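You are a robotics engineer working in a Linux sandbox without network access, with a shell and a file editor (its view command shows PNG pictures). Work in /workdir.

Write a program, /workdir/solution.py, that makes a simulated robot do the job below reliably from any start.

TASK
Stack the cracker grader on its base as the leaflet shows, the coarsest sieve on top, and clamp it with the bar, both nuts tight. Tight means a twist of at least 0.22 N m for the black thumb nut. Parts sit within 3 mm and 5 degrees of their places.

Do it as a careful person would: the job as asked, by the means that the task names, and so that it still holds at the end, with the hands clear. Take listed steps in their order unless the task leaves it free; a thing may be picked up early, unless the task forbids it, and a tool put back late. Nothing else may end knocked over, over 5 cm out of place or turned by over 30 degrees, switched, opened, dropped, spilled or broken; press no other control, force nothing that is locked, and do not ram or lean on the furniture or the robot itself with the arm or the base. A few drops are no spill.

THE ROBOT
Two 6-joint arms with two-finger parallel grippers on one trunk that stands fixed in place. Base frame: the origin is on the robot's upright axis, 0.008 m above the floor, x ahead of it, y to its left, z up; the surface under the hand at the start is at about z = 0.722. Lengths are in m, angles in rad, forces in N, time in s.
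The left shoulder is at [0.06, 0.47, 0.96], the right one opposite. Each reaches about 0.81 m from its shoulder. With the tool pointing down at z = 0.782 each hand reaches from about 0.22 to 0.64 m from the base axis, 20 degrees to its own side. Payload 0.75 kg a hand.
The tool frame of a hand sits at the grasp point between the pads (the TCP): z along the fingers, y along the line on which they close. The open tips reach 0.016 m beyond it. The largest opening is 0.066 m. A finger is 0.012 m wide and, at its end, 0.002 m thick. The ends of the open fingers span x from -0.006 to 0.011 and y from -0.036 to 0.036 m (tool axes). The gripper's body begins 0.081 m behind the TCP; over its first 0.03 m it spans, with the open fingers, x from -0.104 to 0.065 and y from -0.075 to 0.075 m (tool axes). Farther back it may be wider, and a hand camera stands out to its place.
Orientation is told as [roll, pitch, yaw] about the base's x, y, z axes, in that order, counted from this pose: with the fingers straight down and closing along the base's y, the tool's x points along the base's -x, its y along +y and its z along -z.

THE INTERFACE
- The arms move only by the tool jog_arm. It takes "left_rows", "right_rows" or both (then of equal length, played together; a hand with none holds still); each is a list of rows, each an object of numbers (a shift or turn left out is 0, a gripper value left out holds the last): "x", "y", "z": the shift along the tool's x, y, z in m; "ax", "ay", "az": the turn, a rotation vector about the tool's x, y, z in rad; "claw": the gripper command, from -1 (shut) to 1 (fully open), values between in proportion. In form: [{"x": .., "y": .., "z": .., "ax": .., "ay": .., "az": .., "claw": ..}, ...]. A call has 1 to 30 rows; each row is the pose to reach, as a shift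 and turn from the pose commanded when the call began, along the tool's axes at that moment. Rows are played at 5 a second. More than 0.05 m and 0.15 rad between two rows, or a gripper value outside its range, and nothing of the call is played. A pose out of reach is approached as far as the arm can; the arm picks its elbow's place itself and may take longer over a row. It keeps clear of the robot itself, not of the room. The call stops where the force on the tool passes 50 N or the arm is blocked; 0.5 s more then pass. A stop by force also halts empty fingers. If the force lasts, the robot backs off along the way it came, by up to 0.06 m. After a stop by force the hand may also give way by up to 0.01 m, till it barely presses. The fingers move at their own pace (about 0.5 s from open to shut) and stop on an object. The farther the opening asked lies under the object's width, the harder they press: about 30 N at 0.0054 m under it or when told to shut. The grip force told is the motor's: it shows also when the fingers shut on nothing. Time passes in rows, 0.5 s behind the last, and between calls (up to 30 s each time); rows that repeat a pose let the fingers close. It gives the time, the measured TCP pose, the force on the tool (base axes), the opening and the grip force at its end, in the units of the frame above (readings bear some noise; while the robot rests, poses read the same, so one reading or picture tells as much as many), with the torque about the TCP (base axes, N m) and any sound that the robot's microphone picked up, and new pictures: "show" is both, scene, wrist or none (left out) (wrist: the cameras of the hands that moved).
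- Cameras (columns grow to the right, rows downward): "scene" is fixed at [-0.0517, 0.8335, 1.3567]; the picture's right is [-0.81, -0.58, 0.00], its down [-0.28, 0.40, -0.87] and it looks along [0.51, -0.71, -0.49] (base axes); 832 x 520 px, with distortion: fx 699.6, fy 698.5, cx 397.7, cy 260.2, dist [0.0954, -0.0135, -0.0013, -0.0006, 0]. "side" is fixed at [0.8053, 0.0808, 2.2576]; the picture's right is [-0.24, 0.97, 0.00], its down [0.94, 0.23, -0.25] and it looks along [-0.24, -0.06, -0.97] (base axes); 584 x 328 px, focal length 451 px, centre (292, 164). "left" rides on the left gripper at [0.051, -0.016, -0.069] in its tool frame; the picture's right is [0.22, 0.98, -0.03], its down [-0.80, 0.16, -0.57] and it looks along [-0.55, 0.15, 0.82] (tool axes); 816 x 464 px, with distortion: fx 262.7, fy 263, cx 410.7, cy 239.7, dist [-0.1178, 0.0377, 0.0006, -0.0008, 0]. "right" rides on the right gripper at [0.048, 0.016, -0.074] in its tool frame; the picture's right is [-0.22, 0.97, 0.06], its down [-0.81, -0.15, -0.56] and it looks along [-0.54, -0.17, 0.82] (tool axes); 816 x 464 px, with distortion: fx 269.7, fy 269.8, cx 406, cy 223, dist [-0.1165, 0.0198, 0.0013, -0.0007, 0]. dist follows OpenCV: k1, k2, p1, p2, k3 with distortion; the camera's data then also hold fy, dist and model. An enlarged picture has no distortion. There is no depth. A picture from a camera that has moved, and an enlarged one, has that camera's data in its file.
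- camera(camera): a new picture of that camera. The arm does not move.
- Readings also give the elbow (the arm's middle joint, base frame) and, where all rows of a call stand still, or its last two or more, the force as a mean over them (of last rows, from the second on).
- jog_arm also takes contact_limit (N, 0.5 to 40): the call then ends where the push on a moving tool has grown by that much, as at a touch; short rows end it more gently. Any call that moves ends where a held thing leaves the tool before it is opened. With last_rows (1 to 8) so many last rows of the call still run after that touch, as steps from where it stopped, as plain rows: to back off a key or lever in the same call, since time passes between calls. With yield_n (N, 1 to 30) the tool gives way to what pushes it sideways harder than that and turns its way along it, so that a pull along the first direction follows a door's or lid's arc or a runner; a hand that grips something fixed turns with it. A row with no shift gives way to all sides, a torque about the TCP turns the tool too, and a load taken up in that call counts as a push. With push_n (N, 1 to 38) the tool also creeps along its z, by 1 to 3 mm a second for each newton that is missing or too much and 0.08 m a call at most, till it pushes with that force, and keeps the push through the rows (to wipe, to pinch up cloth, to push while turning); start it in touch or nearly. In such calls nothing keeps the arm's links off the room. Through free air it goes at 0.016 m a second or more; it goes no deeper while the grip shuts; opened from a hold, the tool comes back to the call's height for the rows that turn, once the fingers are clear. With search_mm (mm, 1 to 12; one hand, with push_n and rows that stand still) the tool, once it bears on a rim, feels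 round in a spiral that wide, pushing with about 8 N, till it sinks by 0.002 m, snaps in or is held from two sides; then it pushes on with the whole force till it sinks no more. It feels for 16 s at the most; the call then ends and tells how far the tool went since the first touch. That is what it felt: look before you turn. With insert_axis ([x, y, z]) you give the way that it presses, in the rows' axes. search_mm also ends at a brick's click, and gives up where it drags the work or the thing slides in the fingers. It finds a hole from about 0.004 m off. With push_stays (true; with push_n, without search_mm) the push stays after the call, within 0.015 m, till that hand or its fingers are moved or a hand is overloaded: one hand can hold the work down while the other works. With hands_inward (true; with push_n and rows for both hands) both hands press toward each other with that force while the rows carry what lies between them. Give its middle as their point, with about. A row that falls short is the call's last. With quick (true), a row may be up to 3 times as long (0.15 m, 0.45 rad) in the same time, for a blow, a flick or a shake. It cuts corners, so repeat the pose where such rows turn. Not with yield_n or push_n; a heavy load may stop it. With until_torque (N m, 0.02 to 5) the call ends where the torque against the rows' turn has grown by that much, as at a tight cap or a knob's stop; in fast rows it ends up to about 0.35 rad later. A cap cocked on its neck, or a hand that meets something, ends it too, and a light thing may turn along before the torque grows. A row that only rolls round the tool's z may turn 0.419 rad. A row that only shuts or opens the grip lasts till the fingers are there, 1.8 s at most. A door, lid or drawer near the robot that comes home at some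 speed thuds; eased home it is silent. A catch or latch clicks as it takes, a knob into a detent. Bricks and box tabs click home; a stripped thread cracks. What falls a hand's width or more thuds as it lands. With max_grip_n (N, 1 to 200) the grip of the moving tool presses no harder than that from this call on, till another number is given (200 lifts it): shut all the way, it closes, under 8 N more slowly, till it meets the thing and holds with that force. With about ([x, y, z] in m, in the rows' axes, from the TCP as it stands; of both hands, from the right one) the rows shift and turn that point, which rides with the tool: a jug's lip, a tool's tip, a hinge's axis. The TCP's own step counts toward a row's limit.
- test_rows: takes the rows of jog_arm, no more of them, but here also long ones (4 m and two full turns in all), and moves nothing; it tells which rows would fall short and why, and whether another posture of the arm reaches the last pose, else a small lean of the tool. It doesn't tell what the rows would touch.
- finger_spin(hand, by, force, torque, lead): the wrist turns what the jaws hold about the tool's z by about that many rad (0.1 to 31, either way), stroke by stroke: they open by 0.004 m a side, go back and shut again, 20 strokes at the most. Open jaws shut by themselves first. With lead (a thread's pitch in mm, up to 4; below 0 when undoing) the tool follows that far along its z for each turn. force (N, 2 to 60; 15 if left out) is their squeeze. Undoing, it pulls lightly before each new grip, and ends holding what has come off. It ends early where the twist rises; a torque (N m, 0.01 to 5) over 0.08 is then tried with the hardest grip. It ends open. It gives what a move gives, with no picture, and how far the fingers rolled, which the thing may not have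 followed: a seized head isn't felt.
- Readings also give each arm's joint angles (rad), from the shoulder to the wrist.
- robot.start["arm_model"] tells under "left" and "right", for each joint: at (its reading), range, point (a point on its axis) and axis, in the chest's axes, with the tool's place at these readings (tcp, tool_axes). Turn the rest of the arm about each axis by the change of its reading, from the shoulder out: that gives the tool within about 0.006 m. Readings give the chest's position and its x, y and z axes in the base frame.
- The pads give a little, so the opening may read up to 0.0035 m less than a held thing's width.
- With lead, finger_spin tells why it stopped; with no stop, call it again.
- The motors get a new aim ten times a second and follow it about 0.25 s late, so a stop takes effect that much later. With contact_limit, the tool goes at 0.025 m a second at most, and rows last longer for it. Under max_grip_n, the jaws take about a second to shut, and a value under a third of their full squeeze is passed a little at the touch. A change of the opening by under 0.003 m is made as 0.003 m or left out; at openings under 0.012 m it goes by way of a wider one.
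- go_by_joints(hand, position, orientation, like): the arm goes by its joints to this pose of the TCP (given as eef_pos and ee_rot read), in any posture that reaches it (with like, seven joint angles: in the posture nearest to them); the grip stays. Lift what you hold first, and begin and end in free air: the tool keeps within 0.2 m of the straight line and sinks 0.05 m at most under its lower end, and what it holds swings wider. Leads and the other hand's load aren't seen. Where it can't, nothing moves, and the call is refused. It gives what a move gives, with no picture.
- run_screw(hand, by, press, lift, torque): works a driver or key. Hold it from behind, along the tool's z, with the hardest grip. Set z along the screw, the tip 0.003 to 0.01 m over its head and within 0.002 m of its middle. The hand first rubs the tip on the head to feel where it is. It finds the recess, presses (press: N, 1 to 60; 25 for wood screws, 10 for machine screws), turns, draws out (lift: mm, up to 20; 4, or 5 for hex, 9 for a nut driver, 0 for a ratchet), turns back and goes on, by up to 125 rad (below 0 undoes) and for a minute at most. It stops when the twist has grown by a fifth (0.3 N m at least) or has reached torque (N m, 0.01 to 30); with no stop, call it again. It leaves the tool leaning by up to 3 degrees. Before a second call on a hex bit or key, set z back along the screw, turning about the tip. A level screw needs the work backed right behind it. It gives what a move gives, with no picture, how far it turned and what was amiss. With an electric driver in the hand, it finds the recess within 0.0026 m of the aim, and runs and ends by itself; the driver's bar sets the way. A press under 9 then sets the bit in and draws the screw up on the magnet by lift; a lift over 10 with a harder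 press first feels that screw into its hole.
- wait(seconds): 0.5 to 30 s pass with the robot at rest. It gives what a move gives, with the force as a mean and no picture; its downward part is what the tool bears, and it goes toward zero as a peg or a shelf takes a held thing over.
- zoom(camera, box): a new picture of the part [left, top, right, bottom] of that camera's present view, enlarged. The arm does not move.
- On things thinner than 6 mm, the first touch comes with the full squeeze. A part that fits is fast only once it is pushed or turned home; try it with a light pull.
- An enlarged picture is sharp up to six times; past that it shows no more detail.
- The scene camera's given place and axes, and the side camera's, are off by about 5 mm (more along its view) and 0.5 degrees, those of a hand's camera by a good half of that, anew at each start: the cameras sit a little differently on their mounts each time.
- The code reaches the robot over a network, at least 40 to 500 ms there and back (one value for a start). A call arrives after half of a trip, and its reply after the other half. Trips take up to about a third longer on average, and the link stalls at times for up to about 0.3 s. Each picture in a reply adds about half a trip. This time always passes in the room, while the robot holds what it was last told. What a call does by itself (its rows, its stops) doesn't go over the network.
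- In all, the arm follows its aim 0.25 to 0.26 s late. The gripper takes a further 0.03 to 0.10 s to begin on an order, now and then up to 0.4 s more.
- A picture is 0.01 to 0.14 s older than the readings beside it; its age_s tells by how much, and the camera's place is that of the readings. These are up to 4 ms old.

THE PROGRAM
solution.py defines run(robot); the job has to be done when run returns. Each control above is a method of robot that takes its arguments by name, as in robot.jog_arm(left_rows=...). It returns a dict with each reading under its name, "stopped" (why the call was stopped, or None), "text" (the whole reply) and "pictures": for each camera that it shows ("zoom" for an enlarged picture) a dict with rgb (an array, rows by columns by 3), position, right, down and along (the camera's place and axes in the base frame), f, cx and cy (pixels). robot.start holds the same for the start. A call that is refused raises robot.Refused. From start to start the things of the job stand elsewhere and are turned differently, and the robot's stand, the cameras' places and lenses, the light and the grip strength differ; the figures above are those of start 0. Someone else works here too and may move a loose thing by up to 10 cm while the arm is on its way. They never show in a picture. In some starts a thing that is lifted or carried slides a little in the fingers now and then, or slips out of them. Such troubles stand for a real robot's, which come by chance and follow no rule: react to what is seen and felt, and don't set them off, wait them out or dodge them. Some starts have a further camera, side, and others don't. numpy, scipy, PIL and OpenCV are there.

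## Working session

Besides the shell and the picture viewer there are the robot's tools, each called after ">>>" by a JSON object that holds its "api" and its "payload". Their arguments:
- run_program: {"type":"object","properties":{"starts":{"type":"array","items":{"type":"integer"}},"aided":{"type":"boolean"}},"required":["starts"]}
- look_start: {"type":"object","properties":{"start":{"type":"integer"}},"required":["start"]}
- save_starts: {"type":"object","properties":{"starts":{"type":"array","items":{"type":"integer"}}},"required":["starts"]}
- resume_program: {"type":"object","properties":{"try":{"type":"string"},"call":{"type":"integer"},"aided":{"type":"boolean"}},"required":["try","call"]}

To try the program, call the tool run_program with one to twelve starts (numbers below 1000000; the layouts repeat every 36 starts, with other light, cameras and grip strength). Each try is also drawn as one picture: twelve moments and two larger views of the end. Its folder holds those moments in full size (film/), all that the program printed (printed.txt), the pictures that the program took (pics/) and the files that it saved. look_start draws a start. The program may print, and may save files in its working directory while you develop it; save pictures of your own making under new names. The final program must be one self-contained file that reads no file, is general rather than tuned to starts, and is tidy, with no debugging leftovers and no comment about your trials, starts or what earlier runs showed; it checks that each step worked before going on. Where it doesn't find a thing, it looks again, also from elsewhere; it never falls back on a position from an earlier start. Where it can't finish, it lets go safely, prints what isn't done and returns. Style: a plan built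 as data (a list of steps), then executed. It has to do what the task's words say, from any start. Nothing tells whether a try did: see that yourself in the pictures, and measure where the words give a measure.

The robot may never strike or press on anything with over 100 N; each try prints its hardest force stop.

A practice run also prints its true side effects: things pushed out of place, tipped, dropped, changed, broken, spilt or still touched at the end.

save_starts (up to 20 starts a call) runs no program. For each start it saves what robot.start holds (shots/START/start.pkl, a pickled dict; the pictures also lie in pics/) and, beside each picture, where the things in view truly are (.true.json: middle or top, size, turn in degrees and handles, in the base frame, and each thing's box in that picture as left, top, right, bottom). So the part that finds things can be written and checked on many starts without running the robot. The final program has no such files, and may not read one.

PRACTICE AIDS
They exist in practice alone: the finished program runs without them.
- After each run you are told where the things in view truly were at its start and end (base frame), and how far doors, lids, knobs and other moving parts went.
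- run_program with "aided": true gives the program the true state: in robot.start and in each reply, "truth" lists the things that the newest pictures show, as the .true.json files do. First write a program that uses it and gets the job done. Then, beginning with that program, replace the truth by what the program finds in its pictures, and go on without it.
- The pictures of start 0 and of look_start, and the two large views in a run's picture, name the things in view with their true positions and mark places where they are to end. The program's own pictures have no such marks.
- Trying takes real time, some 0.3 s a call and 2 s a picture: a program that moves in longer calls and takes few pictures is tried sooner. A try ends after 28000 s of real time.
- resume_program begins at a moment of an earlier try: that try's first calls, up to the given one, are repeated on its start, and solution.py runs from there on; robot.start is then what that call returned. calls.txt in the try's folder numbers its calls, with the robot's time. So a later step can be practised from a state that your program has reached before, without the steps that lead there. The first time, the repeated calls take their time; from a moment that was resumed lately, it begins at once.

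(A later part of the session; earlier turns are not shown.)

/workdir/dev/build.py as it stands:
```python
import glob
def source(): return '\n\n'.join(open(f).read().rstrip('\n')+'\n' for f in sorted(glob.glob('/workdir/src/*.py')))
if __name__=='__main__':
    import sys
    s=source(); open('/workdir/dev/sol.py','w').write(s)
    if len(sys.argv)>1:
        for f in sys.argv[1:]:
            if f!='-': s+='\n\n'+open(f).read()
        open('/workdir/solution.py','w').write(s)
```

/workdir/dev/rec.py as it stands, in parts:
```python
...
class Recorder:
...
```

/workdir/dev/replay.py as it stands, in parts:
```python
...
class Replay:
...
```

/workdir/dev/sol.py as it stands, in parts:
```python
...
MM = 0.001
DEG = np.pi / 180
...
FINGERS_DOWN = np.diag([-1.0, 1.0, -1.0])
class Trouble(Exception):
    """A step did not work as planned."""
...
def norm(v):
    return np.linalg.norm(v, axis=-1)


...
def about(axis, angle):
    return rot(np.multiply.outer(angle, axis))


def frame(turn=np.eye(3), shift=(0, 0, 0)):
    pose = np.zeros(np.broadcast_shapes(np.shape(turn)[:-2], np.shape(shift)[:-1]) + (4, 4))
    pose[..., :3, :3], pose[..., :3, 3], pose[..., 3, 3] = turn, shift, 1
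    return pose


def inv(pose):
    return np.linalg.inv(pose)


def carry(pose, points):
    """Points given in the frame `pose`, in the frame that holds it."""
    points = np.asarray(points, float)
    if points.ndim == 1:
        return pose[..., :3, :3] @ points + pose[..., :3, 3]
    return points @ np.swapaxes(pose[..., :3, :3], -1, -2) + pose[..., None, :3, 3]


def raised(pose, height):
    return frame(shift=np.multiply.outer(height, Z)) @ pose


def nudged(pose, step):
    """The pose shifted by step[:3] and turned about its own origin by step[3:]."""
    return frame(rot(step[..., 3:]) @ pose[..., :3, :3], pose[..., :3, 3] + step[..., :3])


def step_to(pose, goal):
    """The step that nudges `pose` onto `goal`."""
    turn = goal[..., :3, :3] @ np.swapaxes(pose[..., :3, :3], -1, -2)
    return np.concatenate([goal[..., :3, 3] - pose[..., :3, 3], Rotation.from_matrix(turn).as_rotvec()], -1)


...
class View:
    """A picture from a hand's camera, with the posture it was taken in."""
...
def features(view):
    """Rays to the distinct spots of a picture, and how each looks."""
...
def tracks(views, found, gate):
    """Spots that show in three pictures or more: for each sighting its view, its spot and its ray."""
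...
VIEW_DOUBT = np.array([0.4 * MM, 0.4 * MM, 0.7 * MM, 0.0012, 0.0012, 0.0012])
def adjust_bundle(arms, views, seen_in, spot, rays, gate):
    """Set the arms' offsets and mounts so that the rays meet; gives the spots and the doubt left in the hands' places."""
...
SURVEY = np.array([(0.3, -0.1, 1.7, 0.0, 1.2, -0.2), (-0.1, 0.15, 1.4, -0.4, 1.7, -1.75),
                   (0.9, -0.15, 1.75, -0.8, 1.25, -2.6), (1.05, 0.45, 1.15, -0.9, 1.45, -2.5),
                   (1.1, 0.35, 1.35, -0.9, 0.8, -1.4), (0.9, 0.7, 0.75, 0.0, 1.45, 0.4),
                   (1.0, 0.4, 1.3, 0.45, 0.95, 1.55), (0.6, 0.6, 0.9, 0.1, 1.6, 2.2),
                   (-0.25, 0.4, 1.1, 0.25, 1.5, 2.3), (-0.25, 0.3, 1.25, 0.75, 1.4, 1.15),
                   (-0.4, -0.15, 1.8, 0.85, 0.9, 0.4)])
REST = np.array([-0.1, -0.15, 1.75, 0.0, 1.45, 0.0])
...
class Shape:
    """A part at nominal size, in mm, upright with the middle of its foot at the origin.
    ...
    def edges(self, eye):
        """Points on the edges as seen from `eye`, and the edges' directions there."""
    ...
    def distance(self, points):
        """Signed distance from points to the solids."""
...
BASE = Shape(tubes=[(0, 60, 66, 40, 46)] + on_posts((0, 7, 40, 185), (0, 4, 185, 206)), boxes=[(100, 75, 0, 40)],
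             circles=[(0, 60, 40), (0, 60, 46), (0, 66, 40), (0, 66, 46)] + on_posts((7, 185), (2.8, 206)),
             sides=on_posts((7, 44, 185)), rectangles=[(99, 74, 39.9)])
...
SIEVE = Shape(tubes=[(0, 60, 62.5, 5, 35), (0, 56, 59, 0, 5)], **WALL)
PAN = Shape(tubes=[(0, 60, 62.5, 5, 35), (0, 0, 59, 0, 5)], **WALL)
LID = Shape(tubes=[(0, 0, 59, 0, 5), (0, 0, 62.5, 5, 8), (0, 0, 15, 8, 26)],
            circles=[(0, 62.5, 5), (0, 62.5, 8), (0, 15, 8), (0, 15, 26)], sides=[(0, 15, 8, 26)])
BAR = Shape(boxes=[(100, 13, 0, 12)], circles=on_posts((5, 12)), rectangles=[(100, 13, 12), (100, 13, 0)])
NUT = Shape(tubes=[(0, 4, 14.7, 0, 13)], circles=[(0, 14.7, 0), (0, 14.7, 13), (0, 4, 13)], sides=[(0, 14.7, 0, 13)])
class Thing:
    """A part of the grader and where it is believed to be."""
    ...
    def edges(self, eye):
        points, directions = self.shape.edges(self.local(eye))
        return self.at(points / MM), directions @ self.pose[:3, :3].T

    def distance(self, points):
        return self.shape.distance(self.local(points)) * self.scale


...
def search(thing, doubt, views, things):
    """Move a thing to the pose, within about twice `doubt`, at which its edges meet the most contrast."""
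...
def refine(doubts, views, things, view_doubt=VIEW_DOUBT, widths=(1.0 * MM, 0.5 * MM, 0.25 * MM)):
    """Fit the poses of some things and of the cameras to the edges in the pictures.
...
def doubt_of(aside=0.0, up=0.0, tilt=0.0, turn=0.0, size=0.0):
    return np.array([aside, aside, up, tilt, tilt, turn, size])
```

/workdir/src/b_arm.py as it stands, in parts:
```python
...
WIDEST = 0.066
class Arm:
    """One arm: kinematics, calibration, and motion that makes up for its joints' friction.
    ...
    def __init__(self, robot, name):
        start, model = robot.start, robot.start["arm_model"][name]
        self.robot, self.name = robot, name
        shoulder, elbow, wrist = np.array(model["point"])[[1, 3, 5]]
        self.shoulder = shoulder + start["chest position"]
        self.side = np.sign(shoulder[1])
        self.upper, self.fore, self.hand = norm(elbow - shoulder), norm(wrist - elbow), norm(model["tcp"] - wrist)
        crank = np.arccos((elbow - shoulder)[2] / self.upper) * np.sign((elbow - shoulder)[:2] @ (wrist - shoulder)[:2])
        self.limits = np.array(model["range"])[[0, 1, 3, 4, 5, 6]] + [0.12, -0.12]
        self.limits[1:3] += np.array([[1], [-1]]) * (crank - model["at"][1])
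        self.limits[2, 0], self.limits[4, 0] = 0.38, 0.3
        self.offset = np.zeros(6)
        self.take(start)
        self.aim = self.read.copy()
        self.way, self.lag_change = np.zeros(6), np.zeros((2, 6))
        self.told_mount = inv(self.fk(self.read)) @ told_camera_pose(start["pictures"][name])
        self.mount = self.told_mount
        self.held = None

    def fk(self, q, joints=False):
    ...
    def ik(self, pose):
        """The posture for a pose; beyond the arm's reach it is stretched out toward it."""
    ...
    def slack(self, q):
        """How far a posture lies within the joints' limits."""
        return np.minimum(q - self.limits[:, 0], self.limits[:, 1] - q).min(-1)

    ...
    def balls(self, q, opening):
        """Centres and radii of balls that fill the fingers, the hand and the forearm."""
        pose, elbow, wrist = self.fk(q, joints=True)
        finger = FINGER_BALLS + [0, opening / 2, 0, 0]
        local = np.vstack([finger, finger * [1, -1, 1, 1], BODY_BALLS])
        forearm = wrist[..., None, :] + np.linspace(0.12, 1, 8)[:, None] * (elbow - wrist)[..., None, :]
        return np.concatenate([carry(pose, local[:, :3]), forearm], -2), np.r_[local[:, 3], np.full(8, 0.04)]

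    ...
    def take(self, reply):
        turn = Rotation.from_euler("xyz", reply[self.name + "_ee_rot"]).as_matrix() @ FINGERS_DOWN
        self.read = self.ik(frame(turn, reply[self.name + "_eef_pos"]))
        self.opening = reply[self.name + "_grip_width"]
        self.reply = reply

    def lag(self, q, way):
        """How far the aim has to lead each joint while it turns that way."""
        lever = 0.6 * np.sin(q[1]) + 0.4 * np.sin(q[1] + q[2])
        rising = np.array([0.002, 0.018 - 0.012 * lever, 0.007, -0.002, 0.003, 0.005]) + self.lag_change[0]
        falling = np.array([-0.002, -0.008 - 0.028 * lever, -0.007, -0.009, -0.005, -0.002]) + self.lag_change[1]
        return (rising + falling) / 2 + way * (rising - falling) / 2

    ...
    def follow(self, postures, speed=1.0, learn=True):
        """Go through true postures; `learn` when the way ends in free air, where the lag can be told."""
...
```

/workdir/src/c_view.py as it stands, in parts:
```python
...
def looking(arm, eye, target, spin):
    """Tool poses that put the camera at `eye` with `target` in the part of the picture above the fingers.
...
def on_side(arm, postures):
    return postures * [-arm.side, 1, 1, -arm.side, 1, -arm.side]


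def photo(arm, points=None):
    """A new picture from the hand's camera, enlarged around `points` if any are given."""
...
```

```bash
cd /workdir && cat > src/f_room.py <<'E'
# ---------------------------------------------------------------- moving about the room

class Room:
    """The arms, the table's height and the things on it."""

    def __init__(self, arms, table):
        self.arms, self.table, self.things = arms, table, []
        self.obstacles = [Thing("trunk", Shape(boxes=[(200, 620, 0, 845)]), frame(shift=(-0.02, 0, 0)))]

    def other(self, arm):
        return self.arms[arm is self.arms[0]]

    def clearance(self, arm, postures, opening, without=(), load=None, other=False):
        """How far the arm, and what it holds at `load` (points in the tool's axes), stays from everything."""
        centres, radii = arm.balls(postures, opening)
        if load is not None:
            centres = np.concatenate([centres, carry(arm.fk(postures), load)], -2)
            radii = np.r_[radii, np.full(len(load), 2 * MM)]
        gaps = centres[..., 2] - self.table
        for thing in self.things + self.obstacles:
            if thing not in without and thing.pose is not None:
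                gaps = np.minimum(gaps, thing.distance(centres))
        if other:
            theirs, sizes = self.other(arm).balls(self.other(arm).q, WIDEST)
            for centre, size in zip(theirs[::2], sizes[::2]):
                gaps = np.minimum(gaps, norm(centres - centre) - size - 0.03)
        return (gaps - radii).min(-1)

    def route(self, arm, goal, margin=0.03):
        """Postures that lead to `goal` clear of everything, by the shortest way through a roadmap."""
        load = None if arm.held is None else carry(inv(arm.pose), arm.held.edges(arm.shoulder)[0][::2])

        def gaps(postures):
            return self.clearance(arm, postures, arm.opening, [arm.held], load, other=True)

        ends = np.array([arm.q, goal])
        tools, end_gaps = arm.fk(ends), gaps(ends)

        def free(postures):
            poses = arm.fk(postures)
            away = [norm(step_to(tool, poses) * [1, 1, 1, 0.1, 0.1, 0.1]) for tool in tools]
            return gaps(postures) > np.minimum(margin, np.min(end_gaps[:, None] - MM + 0.06 * np.array(away), 0))

        random = np.random.default_rng(0)
        lifted = np.vstack([arm.ik(raised(tool, np.array([0.02, 0.045, 0.08, 0.12, 0.17, 0.23]))) for tool in tools])
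        mixed = ends[0] + random.uniform(-0.1, 1.1, (260, 1)) * (ends[1] - ends[0]) + [0, -0.15, 0.05, 0, 0, 0]
        mixed += random.normal(size=mixed.shape) * [0.2, 0.25, 0.25, 0.1, 0.2, 0.2] * random.uniform(0.2, 1.3, (260, 1))
        nodes = np.vstack([lifted, mixed])
        nodes = np.vstack([ends, nodes[(arm.slack(nodes) > 0) & free(nodes)]])
        costs = norm((nodes[:, None] - nodes) * [1, 1, 0.7, 0.4, 0.4, 0.2]) + 0.03
        checked = set()
        for _ in range(1500):
            lengths, before = dijkstra(costs, indices=0, return_predecessors=True)
            if np.isinf(lengths[1]):
                break
            path = [1]
            while path[0]:
                path.insert(0, before[path[0]])
            for a, b in set(zip(path, path[1:])) - checked:
                if not free(np.linspace(nodes[a], nodes[b], int(costs[a, b] / 0.015) + 2)).all():
                    costs[a, b] = costs[b, a] = np.inf
                    break
                checked.add((a, b))
            else:
                return nodes[path[1:]]
        raise Trouble(f"there is no free way for the {arm.name} arm")

    def travel(self, arm, goal, speed=1.0):
        arm.follow(self.route(arm, goal), speed)
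E
python3 - <<'E'
import re
p='/workdir/src/b_arm.py'; s=open(p).read()
s=s.replace('''    def lag(self, q, way):''','''    def aim_anew(self):
        """Command the present posture outright, so that the rows start from a known pose."""
        self.aim, self.way = self.read + self.lag(self.read, 0), np.zeros(6)
        pose = self.fk(self.aim)
        angles = Rotation.from_matrix(pose[:3, :3] @ FINGERS_DOWN).as_euler("xyz")
        self.take(self.robot.go_by_joints(hand=self.name, position=pose[:3, 3].tolist(), orientation=angles.tolist(),
                                          like=list(self.reply[self.name + "_joint angles"])))

    def lag(self, q, way):''')
s=s.replace('''        self.offset = np.zeros(6)
        self.take(start)''','''        self.offset, self.held, self.hold = np.zeros(6), None, None
        self.take(start)''').replace('''        self.mount = self.told_mount
        self.held = None
''','''        self.mount = self.told_mount
''').replace('''        self.reply = reply
''','''        self.reply = reply
        if self.held:
            self.held.pose = self.pose @ self.hold
''')
open(p,'w').write(s)
E
cat >> dev/rec.py <<'E'
SH={'grader base':BASE,'crumb pan':PAN,'medium sieve':SIEVE,'fine sieve':SIEVE,'coarse sieve':SIEVE,'grader lid':LID,'clamp bar':BAR,'black thumb nut':NUT}
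def true_room(arms,truth):
    b=[t for t in truth if t['name']=='grader base'][0]; sc=(sum(b['size'])/0.556)
    room=Room(arms,b['foot_top_z'][0]+0.008)
    for t in truth:
        if t['name'] in SH:
            sh=SH[t['name']]; room.things.append(Thing(t['name'],sh,frame(about(Z,t['yaw']*DEG),[*t['centre'][:2],(t['centre'][2]+sum(t['foot_top_z']))/3-sh.height*sc/2]),sc))
    return room
E
cat > dev/exp.py <<'E'
@harness
def run(robot):
    robot=Recorder(robot)
    arms=[Arm(robot,h) for h in('left','right')]; views=[]
    room=true_room(arms,robot.start['truth']); print([t.name for t in room.things])
    room.obstacles.append(Thing('wall',Shape(boxes=[(200,400,0,1020)]),frame(shift=(0.86,0,0))))
    room.obstacles.append(Thing('wall',Shape(boxes=[(200,400,0,1020)]),frame(shift=(0.86,-0.8,0))))
    for a in arms:
        r=a.read; a.aim_anew(); print('sync',(a.read-r)*1000,(a.aim-a.read)*1000,a.reply['text'][:300])
        a.follow([a.q+[0,-0.15,0.0,0,0.1,0],on_side(a,REST)])
    rng=np.random.default_rng(1)
    for a in arms:
        for q in on_side(a,SURVEY):
            a.follow([q],1.3); print(a.name,'miss',(a.read-q)*1000,a.way,(a.aim-a.read)*1000); views.append(photo(a))
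        Q=[]
        while len(Q)<26:
            eye=np.array([rng.uniform(.22,.66),a.side*rng.uniform(-.12,.55),rng.uniform(.84,1.06)])
            c=np.array([.52,.6*eye[1],.74])+rng.normal(size=3)*[.05,.08,0]
            q=a.ik(looking(a,eye,c,rng.uniform(-3.1,3.1)))
            if a.slack(q)>0.05 and abs(q[3])<1.3 and a.fk(q)[2,2]<-0.7 and room.clearance(a,q,.066)>0.04: Q.append(q)
        while Q:
            q=Q.pop(int(np.argmin([norm(x-a.q) for x in Q])))
            try: room.travel(a,q,1.3)
            except Trouble as e: print(e); continue
            print(a.name,'miss',(a.read-q)*1000,a.way,(a.aim-a.read)*1000); views.append(photo(a))
        room.travel(a,on_side(a,REST),1.3)
E
python3 dev/build.py dev/rec.py dev/exp.py
```

```text
(no output)
```

>>> {"api": "run_program", "payload": {"starts": [0,36], "aided": true}}

```text
start 0: the program ran to its end; ended at 117 s after 77 calls; force stops 0; side effects: none; picture: runs/009_start0/film.png
truly, at the start (base frame, m): grader base middle [0.515, 0.011, 0.819], turned -88.0 degrees; crumb pan middle [0.645, 0.369, 0.746], turned 26.0 degrees; medium sieve middle [0.663, -0.345, 0.746], turned -64.0 degrees; fine sieve middle [0.576, -0.206, 0.746], turned 24.0 degrees; coarse sieve middle [0.446, 0.375, 0.746], turned -43.0 degrees; grader lid middle [0.492, 0.241, 0.742], turned 132.0 degrees; clamp bar middle [0.423, -0.293, 0.735], turned 115.0 degrees; black thumb nut middle [0.466, -0.213, 0.735], turned 38.0 degrees; black thumb nut middle [0.509, -0.338, 0.735], turned -80.0 degrees; grader parts board middle [0.531, -0.286, 0.725], turned -79.0 degrees
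truly, at the end (base frame, m): grader base middle [0.515, 0.011, 0.819], turned -88.0 degrees; crumb pan middle [0.645, 0.369, 0.746], turned 26.0 degrees; medium sieve middle [0.663, -0.345, 0.746], turned -64.0 degrees; fine sieve middle [0.576, -0.206, 0.746], turned 24.0 degrees; coarse sieve middle [0.446, 0.375, 0.746], turned -43.0 degrees; grader lid middle [0.492, 0.241, 0.742], turned 132.0 degrees; clamp bar middle [0.423, -0.293, 0.735], turned 115.0 degrees; black thumb nut middle [0.466, -0.213, 0.735], turned 38.0 degrees; black thumb nut middle [0.509, -0.338, 0.735], turned -80.0 degrees; grader parts board middle [0.544, 0.318, 0.725], turned -90.0 degrees; brown mailer left front ear middle [0.423, -0.58, 0.723], turned to -0.0 degrees (shut 90.0, open 0.0); brown mailer left inner wall middle [0.518, -0.531, 0.723], turned to 0.0 degrees (shut 90.0, open 0.0); brown mailer left wall top middle [0.514, -0.56, 0.723], turned to 0.0 degrees (shut 90.0, open 0.0); brown mailer left outer wall middle [0.51, -0.589, 0.723], turned to 0.0 degrees (shut 90.0, open 0.0); brown mailer front wall middle [0.406, -0.701, 0.723], turned to 0.0 degrees (shut 90.0, open 0.0); brown mailer middle [0.493, -0.713, 0.723], turned -98.0 degrees
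truly, parts that move: brown mailer left front ear turns from 90 (shut) to 0 (open) degrees: -0 at the start, -0 to -0 on the way, -0 at the end; brown mailer left inner wall turns from 90 (shut) to 0 (open) degrees: 0 at the start, 0 to 0 on the way, 0 at the end; brown mailer left wall top turns from 90 (shut) to 0 (open) degrees: 0 at the start, 0 to 0 on the way, 0 at the end; brown mailer left outer wall turns from 90 (shut) to 0 (open) degrees: 0 at the start, 0 to 0 on the way, 0 at the end; brown mailer front wall turns from 90 (shut) to 0 (open) degrees: 0 at the start, 0 to 0 on the way, 0 at the end; brown mailer left back ear turns from 90 (shut) to 0 (open) degrees: 0 at the start, 0 to 0 on the way, 0 at the end
EXC

start 36: the program ran to its end; ended at 275 s after 157 calls; force stops 0; side effects: none; picture: runs/009_start36/film.png
truly, at the start (base frame, m): grader base middle [0.515, 0.011, 0.819], turned -88.0 degrees; crumb pan middle [0.645, 0.369, 0.746], turned 26.0 degrees; medium sieve middle [0.663, -0.345, 0.746], turned -64.0 degrees; fine sieve middle [0.576, -0.206, 0.746], turned 24.0 degrees; coarse sieve middle [0.446, 0.375, 0.746], turned -43.0 degrees; grader lid middle [0.492, 0.241, 0.742], turned 132.0 degrees; clamp bar middle [0.423, -0.293, 0.735], turned 115.0 degrees; black thumb nut middle [0.466, -0.213, 0.735], turned 38.0 degrees; black thumb nut middle [0.509, -0.338, 0.735], turned -80.0 degrees; grader parts board middle [0.531, -0.286, 0.725], turned -79.0 degrees; grader parts board middle [0.544, 0.318, 0.725], turned -90.0 degrees
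truly, at the end (base frame, m): grader base middle [0.515, 0.011, 0.819], turned -88.0 degrees; crumb pan middle [0.645, 0.369, 0.746], turned 26.0 degrees; medium sieve middle [0.663, -0.345, 0.746], turned -64.0 degrees; fine sieve middle [0.576, -0.206, 0.746], turned 24.0 degrees; coarse sieve middle [0.446, 0.375, 0.746], turned -43.0 degrees; grader lid middle [0.492, 0.241, 0.742], turned 132.0 degrees; clamp bar middle [0.423, -0.293, 0.735], turned 115.0 degrees; black thumb nut middle [0.466, -0.213, 0.735], turned 38.0 degrees; black thumb nut middle [0.509, -0.338, 0.735], turned -80.0 degrees; brown mailer left front ear middle [0.423, -0.58, 0.723], turned to -0.0 degrees (shut 90.0, open 0.0); brown mailer left inner wall middle [0.518, -0.531, 0.723], turned to 0.0 degrees (shut 90.0, open 0.0); brown mailer left wall top middle [0.514, -0.56, 0.723], turned to 0.0 degrees (shut 90.0, open 0.0); brown mailer left outer wall middle [0.51, -0.589, 0.723], turned to 0.0 degrees (shut 90.0, open 0.0); brown mailer front wall middle [0.406, -0.701, 0.723], turned to 0.0 degrees (shut 90.0, open 0.0); brown mailer middle [0.493, -0.713, 0.723], turned -98.0 degrees; grader parts board middle [0.544, 0.318, 0.725], turned -90.0 degrees
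truly, parts that move: brown mailer left front ear turns from 90 (shut) to 0 (open) degrees: -0 at the start, -0 to -0 on the way, -0 at the end; brown mailer left inner wall turns from 90 (shut) to 0 (open) degrees: 0 at the start, 0 to 0 on the way, 0 at the end; brown mailer left wall top turns from 90 (shut) to 0 (open) degrees: 0 at the start, 0 to 0 on the way, 0 at the end; brown mailer left outer wall turns from 90 (shut) to 0 (open) degrees: 0 at the start, 0 to 0 on the way, 0 at the end; brown mailer front wall turns from 90 (shut) to 0 (open) degrees: 0 at the start, 0 to 0 on the way, 0 at the end; brown mailer left back ear turns from 90 (shut) to 0 (open) degrees: 0 at the start, 0 to 0 on the way, 0 at the end
```

```bash
cd /workdir && head -12 runs/009_start0/log.txt | cut -c1-330; tail -14 runs/009_start0/log.txt | cut -c1-300; head -6 runs/009_start36/log.txt | cut -c1-200;  tail -30 runs/009_start36/log.txt
```

```text
['grader base', 'crumb pan', 'medium sieve', 'fine sieve', 'coarse sieve', 'grader lid', 'clamp bar', 'black thumb nut', 'black thumb nut']
sync [ 0.28 -0.31  1.18 -4.11 -2.08 -0.34] [-0.28 -9.84 -1.18 -1.39  1.08  1.84] time: 0.8
left_eef_pos: [0.2852, 0.0481, 1.0478]
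left_ee_rot: [0.011, 0.012, -0.002]
left_force: [0.5, -2.3, 3.2]
left_torque: [-0.06, -0.11, 0.01]
left_grip_width: 0.066
left_gripper_force: 0.1
left_joint angles: [1.079, 0.452, 0.0, 0.974, 0.007, 1.731, 1.077]
left_elbow: [0.147, 0.3069, 1.2039]
ri
sync [ 0.36  0.04 -0.06  0.    0.01  0.36] [-0.36 -6.75  0.06 -5.5  -1.01  1.14] time: 6.5
    ~~~~~~~~~^^^^^^
  File "solution.py", line 215, in send
    self.take(self.robot.jog_arm(**{self.name + "_rows": rows}))
              ~~~~~~~~~~~~~~~~~~^^^^^^^^^^^^^^^^^^^^^^^^^^^^^^^
  File "solution.py", line 830, in call
    try: r=getattr(s._r,name)(**kw)
           ~~~~~~~~~~~~~~~~~~^^^^^^
           ~~~~~~~~~~~~^^
Refused: row 9 steps farther than a row can; nothing moved
real time 94.71675062179565 cpu 2.661077722
['grader base', 'crumb pan', 'medium sieve', 'fine sieve', 'coarse sieve', 'grader lid', 'clamp bar', 'black thumb nut', 'black thumb nut']
sync [-0.41  0.4   4.03 -0.81 -3.84 -0.4 ] [  0.41 -10.67  -4.03  -4.69   2.84   1.9 ] time: 0.9
left_eef_pos: [0.3442, 0.0808, 1.004]
left_ee_rot: [0.012, 0.012, 0.0]
left_force: [5.8, -7.1, 7.2]
left_torque: [0.32, 0.14, -0.01]
right miss [ -0.47   7.19 -11.63   0.6    4.14  -1.29] [-1. -1.  1.  1. -1.  1.] [ -1.66 -43.96   7.14   4.35  -6.88   7.22]
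right miss [-4.04 -5.46  6.21 -3.76 -3.46  2.5 ] [-1. -1.  1.  1. -1. -1.] [  2.24 -34.71  -3.69   8.29  -2.18  -2.34]
right miss [ 0.73  2.08 -6.4  -1.35  6.52  3.19] [-1. -1.  1.  1. -1. -1.] [ -2.52 -30.98   4.57   8.51  -9.74  -4.78]
right miss [ 0.12 -0.08 -2.57 -5.5  -4.55  3.03] [ 1.  1. -1. -1.  1. -1.] [  4.73  -1.63 -10.41   4.64   6.45  -6.85]
right miss [ 1.76 -1.49  5.47  0.8  -7.98 -4.21] [ 1.  1. -1. -1.  1.  1.] [  3.01  -1.13 -16.65   2.2   13.07   6.68]
right miss [-3.64  0.   -0.04  5.83 16.76 -1.68] [ 1. -1.  1. -1. -1. -1.] [  7.18 -39.08   1.24  -3.39 -18.28  -2.16]
right miss [ 3.06  3.34  2.83  0.85 -4.64 -2.99] [ 1.  1.  1. -1. -1. -1.] [ 3.03 -4.63 -1.6  -2.5  -3.88  0.33]
right miss [-0.23 -0.47  4.38 10.09  4.02  7.13] [ 1.  1.  1. -1.  1.  1.] [  4.18  -3.16  -3.15 -12.33   3.97   0.62]
right miss [ 1.01  4.16 -3.21 -0.38 -0.33 -5.63] [ 1. -1.  1. -1. -1. -1.] [  3.1  -43.43   4.45  -8.87  -6.95   5.07]
right miss [ 0.87 -1.04  0.67 -4.04 -2.1   9.09] [-1.  1. -1.  1.  1.  1.] [ -4.22  -4.94 -14.05   6.35   7.45   1.47]
right miss [-0.5  -0.6  -4.66  9.39  7.48 -1.93] [ 1.  1. -1.  1.  1.  1.] [ 3.47 -5.2  -9.19 -4.25 -0.66  6.14]
right miss [ 3.48  2.7   1.69 -9.8  -2.32  5.42] [ 1. -1.  1. -1. -1.  1.] [ -0.17 -46.19   3.79  -1.85  -7.42   0.14]
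right miss [-0.08 -3.57  3.11 -3.71 -3.15  3.02] [ 1.  1. -1.  1.  1.  1.] [  0.96  -3.23 -14.54   2.27   5.89  -1.26]
right miss [ -2.21   5.32 -16.69   4.87   2.49 -13.94] [ 1.  1. -1. -1. -1.  1.] [  3.09 -10.67   3.09 -14.67  -9.03  13.59]
right miss [-0.99 -5.88  8.35 -4.48 -4.35  2.  ] [-1. -1.  1.  1. -1.  1.] [ -3.35 -35.94  -0.61   3.2   -3.93   4.64]
right miss [-1.88 -0.78  1.71 -3.85 -1.91 -0.26] [-1.  1. -1.  1. -1. -1.] [ -1.77  -1.56 -12.49   5.71  -3.33  -0.17]
right miss [ 15.15  -9.88   4.84 -28.66  -0.95  46.82] [-1. -1.  1.  1. -1. -1.] [-17.49 -16.71  -2.94  33.21  -2.95 -47.06]
right miss [-5.23 -0.55  1.87  9.64  8.9  -6.8 ] [-1.  1. -1.  1.  1. -1.] [ -4.11   4.99 -15.07   1.91  -1.59  -0.44]
right miss [  1.6    1.56  -0.88 -18.15   1.96  13.45] [ 1. -1. -1. -1.  1. -1.] [ -0.13 -26.55 -13.63   9.28  -0.88 -15.93]
right miss [-2.42  8.23 -1.16  8.07 -2.87 -7.87] [-1.  1. -1.  1. -1. -1.] [ -4.05  -4.85 -12.74   1.74  -5.79  -1.61]
right miss [  2.2    0.13   3.41 -10.54  -9.88   6.2 ] [ 1.  1. -1. -1.  1. -1.] [ -0.64  -4.42 -16.49   4.64  11.02 -10.17]
right miss [-1.09  0.74 -5.07  4.94  5.44 -4.83] [-1.  1. -1. -1.  1. -1.] [ -4.79  -5.49 -10.4   -3.84   2.62  -3.48]
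right miss [-1.41 -9.11 17.38  0.73 -9.41 -2.95] [ 1.  1. -1.  1.  1.  1.] [  1.97   1.57 -29.3    5.96  13.67   4.98]
right miss [-0.69  7.   -8.33 -0.79  6.48  0.68] [ 1.  1. -1. -1. -1. -1.] [  2.24  -8.74 -10.58  -1.93  -6.2   -4.14]
right miss [-1.09  0.33 -1.8   0.36 -0.72 -3.22] [-1.  1.  1.  1.  1.  1.] [-2.98 -5.42  0.39  6.22  8.32  6.97]
right miss [ 4.   -0.59  0.1  -2.34 -2.04  4.37] [-1. -1.  1.  1. -1. -1.] [ -7.3  -32.54  -0.25   8.66  -1.86  -6.69]
right miss [-2.9  -2.5  -0.45  3.53 -0.8  -7.52] [ 1. -1.  1.  1. -1.  1.] [  3.48 -26.76   0.24   4.43  -1.67  11.34]
right miss [ 0.   -4.36  4.95  4.46  1.47  9.  ] [ 1. -1.  1. -1. -1.  1.] [  2.61 -21.57  -4.85  -7.4   -3.39   0.08]
right miss [-1.99  1.29  1.52  5.24  7.61 -4.59] [ 1.  1. -1.  1.  1.  1.] [  4.6   -4.48 -16.    -1.98   1.18   7.38]
real time 211.91049242019653 cpu 8.262581066
```

```bash
cd /workdir && rm -f dev/ba_005*.pkl && cat > dev/t4.py <<'E'
import sys,time; sys.path.insert(0,'dev')
import sol
from sol import *
from replay import *
exec(open('dev/rec.py').read())
def views_of(run):
    R=Replay(run); arms=[Arm(R,h) for h in('left','right')]; A={a.name:a for a in arms}; views=[]
    for n,k,r in R.calls:
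        if n=='camera':
            p=r['pictures'][k['camera']]; views.append(View(A[k['camera']],dict(p,rgb=cv2.imread(p['file'])[...,::-1].copy())))
    return R,arms,views
if __name__=='__main__':
    R,arms,views=views_of(sys.argv[1]); print(len(views))
    found=[features(v) for v in views]
    for gate in(.25,.01):
        t=time.time(); S=tracks(views,found,gate); spots,d=adjust_bundle(arms,views,*S,gate); print(len(S[0]),len(spots),d,time.time()-t)
    for a in arms: print(a.offset/DEG,step_to(a.told_mount,a.mount)*1000)
    sol.VIEW_DOUBT=VIEW_DOUBT*6
    spots,d=adjust_bundle(arms,views,*S,.01); S=tracks(views,found,.005); spots,d=adjust_bundle(arms,views,*S,.01); print(len(spots),np.bincount(S[0]))
    for a in arms: a.robot=None
    pickle.dump((arms,views,S,R.start['truth']),open('dev/k.pkl','wb'))
    room=true_room(arms,R.start['truth'])
    for v in views: v.locate=lambda e=0:None
    P=[];Q=[]
    for t in room.things:
        p=t.pose;d=doubt_of(.003,.003,0,0 if t.shape.round else .02)
        search(t,d,views[::3],room.things);refine({t:d},views,room.things,VIEW_DOUBT*0)
        print(t.name,step_to(p,t.pose)*1000,round(t.match,2)); P.append(p[:3,3]);Q.append(t.place)
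    P=np.array(P);Q=np.array(Q);M,s=cv2.estimateAffine3D(Q,P,force_rotation=True); print(s,Rotation.from_matrix(M[:,:3]).as_rotvec()/DEG); print((s*Q@M[:,:3].T+M[:,3]-P)*1000)
    pickle.dump((M,s),open('dev/k2.pkl','wb'))
E
python3 dev/t4.py 009_start36
```

```text
74
9855 1113 0.00041406691978844093 40.311973571777344
10412 1203 0.0003732902596454934 10.060933828353882
[ 1.39 -0.15 -0.25 -2.45  2.73  5.68] [-2.88  4.69  2.72 -2.49  0.31  0.07]
[ 1.72  0.19 -0.51 -3.64 -0.03  1.12] [ 5.37 -3.52  0.64 -1.14  0.81  0.59]
1328 [123  44  53  72 409 271 150 106  67 144  55 138 212 257 151 178 122 169 143  45 197 246 179 185  37 163 174 222 171  43  38  17 158 118 114  35  11 199  73 201 260 120 208  95  94  85 150 151 136 111 177 245 200 155
 209 215 261 202 136 122  55 289  85 165 197 119  92  66 106  65 132  47  81 275]
grader base [-2.09  3.51  6.37  0.    0.    9.37] 0.77
crumb pan [-6.48  4.89  4.12  0.    0.    0.  ] 0.93
medium sieve [2.2  4.07 0.99 0.   0.   0.  ] 0.91
fine sieve [0.74 3.58 1.07 0.   0.   0.  ] 0.88
coarse sieve [-7.03  2.39  2.62  0.    0.    0.  ] 0.84
grader lid [-5.58  2.75  4.    0.    0.    0.  ] 0.89
clamp bar [1.5  0.97 0.24 0.   0.   9.68] 0.85
black thumb nut [0.45 2.13 1.07 0.   0.   0.  ] 0.86
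black thumb nut [2.08 2.39 0.66 0.   0.   0.  ] 0.87
0.998616781684454 [-0.27  0.18 -0.72]
[[ 0.2   0.59  3.8 ]
 [ 0.18 -0.12 -0.54]
 [-0.21 -0.23 -0.37]
 [ 0.21  0.19 -0.67]
 [-0.04 -0.1  -1.45]
 [-0.34 -0.14  0.41]
 [ 0.06 -0.37 -0.62]
 [-0.03  0.15 -0.3 ]
 [-0.04  0.03 -0.25]]
```

```bash
cd /workdir && cat > dev/t5.py <<'E'
import sys,time; sys.path.insert(0,'dev')
from sol import *
from replay import *
from scipy.optimize import least_squares
arms,views,S,truth=pickle.load(open('dev/k.pkl','rb')); M,s=pickle.load(open('dev/k2.pkl','rb'))
import re
W=[np.array(re.findall(r'\[([^\]]*)\]',l)[1].split(),float) for l in open('runs/009_start36/log.txt') if 'miss' in l]
cnt=np.bincount(S[0])
def grav(a,q):
    def U(q):
        p,e,w=a.fk(q,True); return 9.81*(0.8*(e[...,2]+a.shoulder[2])/2+0.75*(e[...,2]+w[...,2])/2+0.7*carry(p,[-0.01,0,-0.12])[...,2])
    return np.stack([(U(q+1e-5*e)-U(q))/1e-5 for e in np.eye(6)],-1)
for a in arms:
    I=[i for i,v in enumerate(views) if v.arm is a and cnt[i]>60]
    q=np.array([views[i].read for i in I]); way=np.array([W[i] for i in I]); G=grav(a,q)
    C=np.array([frame(M[:,:3]@views[i].pose[:3,:3],s*M[:,:3]@views[i].pose[:3,3]+M[:,3]) for i in I])
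    L0=(a.upper,a.fore)
    names=dict(off=6,mount=6,base=6,link=2,gain=6,comp=6,way=6,sgn=6,sin=6,cos=6)
    def fit(use):
        def res(x):
            P={k:np.zeros(n) for k,n in names.items()};i=0
            for k in use: P[k]=x[i:i+names[k]];i+=names[k]
            a.upper,a.fore=L0+P['link']
            T=a.fk(q+P['off']+P['gain']*(q-q.mean(0))+P['comp']*G+P['way']*way+P['sgn']*np.tanh(G/0.05)+P['sin']*np.sin(q)+P['cos']*np.cos(q))@nudged(a.told_mount,P['mount']); a.upper,a.fore=L0
            B=frame(shift=a.shoulder); T=nudged(B,P['base'])@inv(B)@T
            fit.P=P;fit.r=step_to(T,C)
            return np.r_[(fit.r/[.0004,.0004,.0004,.001,.001,.001]).ravel(),x/0.05]
        r=least_squares(res,np.zeros(sum(names[k] for k in use)));res(r.x)
        print(a.name,len(I),use[2:],round(r.cost),fit.r.std(0)*1000,*[f'{k}{fit.P[k]*1000}' for k in use[2:]])
    for e in([],['base'],['base','link'],['base','gain'],['base','comp'],['base','way'],['base','sgn'],['base','sin','cos'],['comp'],['comp','sgn'],['comp','link']): fit(['off','mount']+e)
E
python3 dev/t5.py
```

```text
left 27 [] 3583 [1.17 1.53 2.17 2.85 4.45 2.54]
left 27 ['base'] 137 [0.66 0.54 0.53 1.1  1.22 1.  ] base[ 8.1   3.48 -2.22 -5.96  3.93  6.35]
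left 27 ['base', 'link'] 136 [0.66 0.52 0.52 1.11 1.23 1.  ] base[ 8.11  3.35 -1.78 -6.03  3.96  6.44] link[-0.55  0.04]
left 27 ['base', 'gain'] 135 [0.66 0.55 0.53 1.04 1.2  0.92] base[ 8.38  3.4  -2.36 -6.1   3.88  6.3 ] gain[ 0.64  1.16 -0.01 -0.32  0.29  0.02]
left 27 ['base', 'comp'] 135 [0.66 0.54 0.53 1.1  1.15 0.99] base[ 8.18  3.47 -2.33 -5.95  4.02  6.31] comp[-0.   -0.14  0.68  0.06  0.11 -6.21]
left 27 ['base', 'way'] 135 [0.66 0.53 0.51 0.99 1.28 1.  ] base[ 8.16  3.49 -2.24 -5.98  3.86  6.32] way[ 0.09  0.2   0.07 -0.3   0.17 -0.15]
left 27 ['base', 'sgn'] 136 [0.66 0.55 0.53 1.1  1.17 0.99] base[ 8.07  3.49 -2.3  -5.74  4.29  6.37] sgn[-0.    2.1   1.33  0.23  0.27 -0.36]
left 27 ['base', 'sin', 'cos'] 132 [0.67 0.53 0.53 1.07 1.1  0.95] base[ 8.46  3.41 -2.47 -5.94  4.07  7.28] sin[ 1.59  1.67 -0.76 -0.22  5.17  0.18] cos[-1.88  1.29 -0.06 -0.56  2.64 -0.35]
left 27 ['comp'] 2793 [1.21 1.73 1.2  4.5  4.98 3.19] comp[ -0.     4.08   0.95  -1.72  14.47 -39.4 ]
left 27 ['comp', 'sgn'] 2782 [1.2  1.75 1.2  4.44 5.06 3.19] comp[  0.     4.03   1.01  -2.78   3.52 -37.89] sgn[  0.   -15.15   7.98   0.28   2.07  -0.1 ]
left 27 ['comp', 'link'] 2762 [1.23 1.72 1.17 4.71 5.2  3.3 ] comp[ -0.     4.56   2.61  -1.35  13.14 -40.66] link[-0.44 -1.86]
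right 35 [] 1864 [1.51 0.79 1.25 2.54 4.24 1.52]
right 35 ['base'] 184 [0.47 0.45 0.74 1.04 1.61 0.86] base[-2.29  4.03 -0.26 -7.22  3.16  9.34]
right 35 ['base', 'link'] 184 [0.48 0.44 0.74 1.04 1.61 0.86] base[-2.34  3.96 -0.36 -7.25  3.15  9.37] link[0.19 0.05]
right 35 ['base', 'gain'] 171 [0.45 0.43 0.69 1.04 1.62 0.75] base[-2.66  3.81  0.04 -7.28  3.21  9.34] gain[-1.42  1.08  1.39  0.44  0.79 -0.05]
right 35 ['base', 'comp'] 182 [0.47 0.44 0.73 0.97 1.67 0.86] base[-2.24  4.04 -0.36 -7.36  3.48  9.35] comp[ 0.   -0.07  0.4   1.08  1.6   2.14]
right 35 ['base', 'way'] 179 [0.46 0.45 0.73 1.03 1.57 0.86] base[-2.38  4.   -0.14 -7.13  3.11  9.36] way[-0.29  0.06 -0.07  0.03 -0.35  0.04]
right 35 ['base', 'sgn'] 181 [0.47 0.45 0.73 0.96 1.63 0.88] base[-2.32  4.01 -0.32 -7.48  3.69  9.34] sgn[-0.    0.11  4.12  0.43  0.45  0.17]
right 35 ['base', 'sin', 'cos'] 167 [0.44 0.43 0.69 1.05 1.6  0.72] base[-2.6   3.76 -0.03 -7.37  3.2   8.83] sin[-0.69  0.08  2.38  0.37  0.14  0.07] cos[ 1.93 -3.7  -1.66  0.77 -1.05  0.39]
right 35 ['comp'] 1739 [1.43 0.8  1.17 2.81 3.76 1.65] comp[ 0.   -0.89  0.68 -7.63 -5.64 27.57]
right 35 ['comp', 'sgn'] 1728 [1.43 0.8  1.15 2.8  3.74 1.66] comp[  0.    -0.94   0.7  -13.01 -13.89  43.71] sgn[-0.   -0.32  2.89  1.33  1.68 -0.92]
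right 35 ['comp', 'link'] 1678 [1.27 0.95 1.11 3.05 3.8  1.65] comp[-0.   -1.18 -0.64 -8.54 -4.43 33.17] link[0.93 1.36]
```

```bash
cd /workdir && cat > dev/t6.py <<'E'
import sys,time; sys.path.insert(0,'dev')
from sol import *
from replay import *
from scipy.optimize import least_squares
arms,views,S,truth=pickle.load(open('dev/k.pkl','rb')); M,s=pickle.load(open('dev/k2.pkl','rb'))
cnt=np.bincount(S[0]);D=[]
for a in arms:
    I=[i for i,v in enumerate(views) if v.arm is a and cnt[i]>60]
    D.append((a,np.array([views[i].read for i in I]),np.array([frame(M[:,:3]@views[i].pose[:3,:3],s*M[:,:3]@views[i].pose[:3,3]+M[:,3]) for i in I])))
for own in(1e-6,0.05):
  def res(x):
    o=[]
    for k,(a,q,C) in enumerate(D):
        p=x[7+18*k:][:18]; B=frame(shift=a.shoulder); G=frame(shift=[0,0,.96])
        T=nudged(G,x[:6])@inv(G)@nudged(B,p[12:]*own/0.05)@inv(B)@a.fk(q+p[:6])@nudged(a.told_mount,p[6:12]); T[:,:3,3]+=x[6]*(T[:,:3,3]-[.5,0,.74])
        o.append(step_to(T,C))
    res.r=np.vstack(o)
    return np.r_[(res.r/[.0004,.0004,.0004,.001,.001,.001]).ravel(),x/0.05]
  r=least_squares(res,np.zeros(43));print(r.cost,res.r.std(0)*1000,r.x[:7]*1000,'\n',r.x[7:].reshape(2,-1)*1000);print(np.sqrt(np.diag(inv(r.jac.T@r.jac)))[7:25]*1000)
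E
python3 dev/t6.py; python3 - <<'E'
import pickle
for s in(0,72,1,73):
    d=pickle.load(open(f'/workdir/shots/{s}/start.pkl','rb')); print(d['chest position'],d['chest axes'],d['arm_model']['left']['point'][:2],d['arm_model']['right']['point'][:2])
E
```

```text
403.569265335906 [0.62 0.61 0.74 1.05 1.58 1.04] [  2.87   4.41  -1.02  -5.55   2.91 -13.2   -1.08] 
 [[ 25.24  -5.1   -1.74 -43.06  47.    50.05  -2.49   7.43   2.43  -2.3    0.86  49.69   0.    -0.39   1.6   -0.08   0.32   0.  ]
 [ 31.39   3.46  -9.54 -63.97  -0.48  10.19   5.27  -2.98   1.18  -0.98   0.49  10.44  -0.     0.39  -1.6   -1.42  -0.32   0.  ]]
[ 0.3   0.47  0.58  0.24  0.31 35.33  0.36  1.84  0.18  0.2   0.2  35.33 50.   50.   50.   50.   50.   50.  ]
321.5928599773527 [0.56 0.49 0.66 1.07 1.46 0.93] [ 1.96  2.32 -0.75 -4.09  2.38  4.48  0.1 ] 
 [[  4.1   -4.01  -2.42 -42.62  46.28  50.43  -2.68   7.52   4.05  -2.26   0.9   50.07   8.29   0.83   0.59  -1.85   1.55   4.1 ]
 [  7.11   0.01  -7.95 -63.08   0.35  10.39   5.24  -2.93   0.34  -1.09   0.48  10.64  -6.32   1.49  -1.32  -3.14   0.78   7.1 ]]
[38.8   0.69  0.69  0.27  0.32 35.33  0.36  1.83  0.24  0.2   0.2  35.33 32.55 28.88 31.54 26.95 28.86 38.8 ]
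[-0.0001, -0.0, 0.9602] [[1.0, 0.0, 0.0], [0.0, 1.0, 0.0], [0.0, 0.0, 1.0]] [[0.06, 0.47, -0.0481], [0.06, 0.47, 0.0]] [[0.06, -0.47, -0.048], [0.06, -0.47, 0.0]]
[-0.0002, 0.0002, 0.96] [[1.0, 0.0, 0.0], [0.0, 1.0, 0.0], [0.0, 0.0, 1.0]] [[0.06, 0.47, -0.0481], [0.06, 0.47, 0.0]] [[0.06, -0.47, -0.048], [0.06, -0.47, 0.0]]
[-0.0, -0.0, 0.9601] [[1.0, 0.0, 0.0], [0.0, 1.0, 0.0], [0.0, 0.0, 1.0]] [[0.06, 0.47, -0.0481], [0.06, 0.47, 0.0]] [[0.06, -0.47, -0.048], [0.06, -0.47, 0.0]]
[-0.0001, -0.0, 0.9601] [[1.0, 0.0, 0.0], [0.0, 1.0, 0.0], [0.0, 0.0, 1.0]] [[0.06, 0.47, -0.048], [0.06, 0.47, 0.0]] [[0.06, -0.47, -0.0481], [0.06, -0.47, 0.0]]
```

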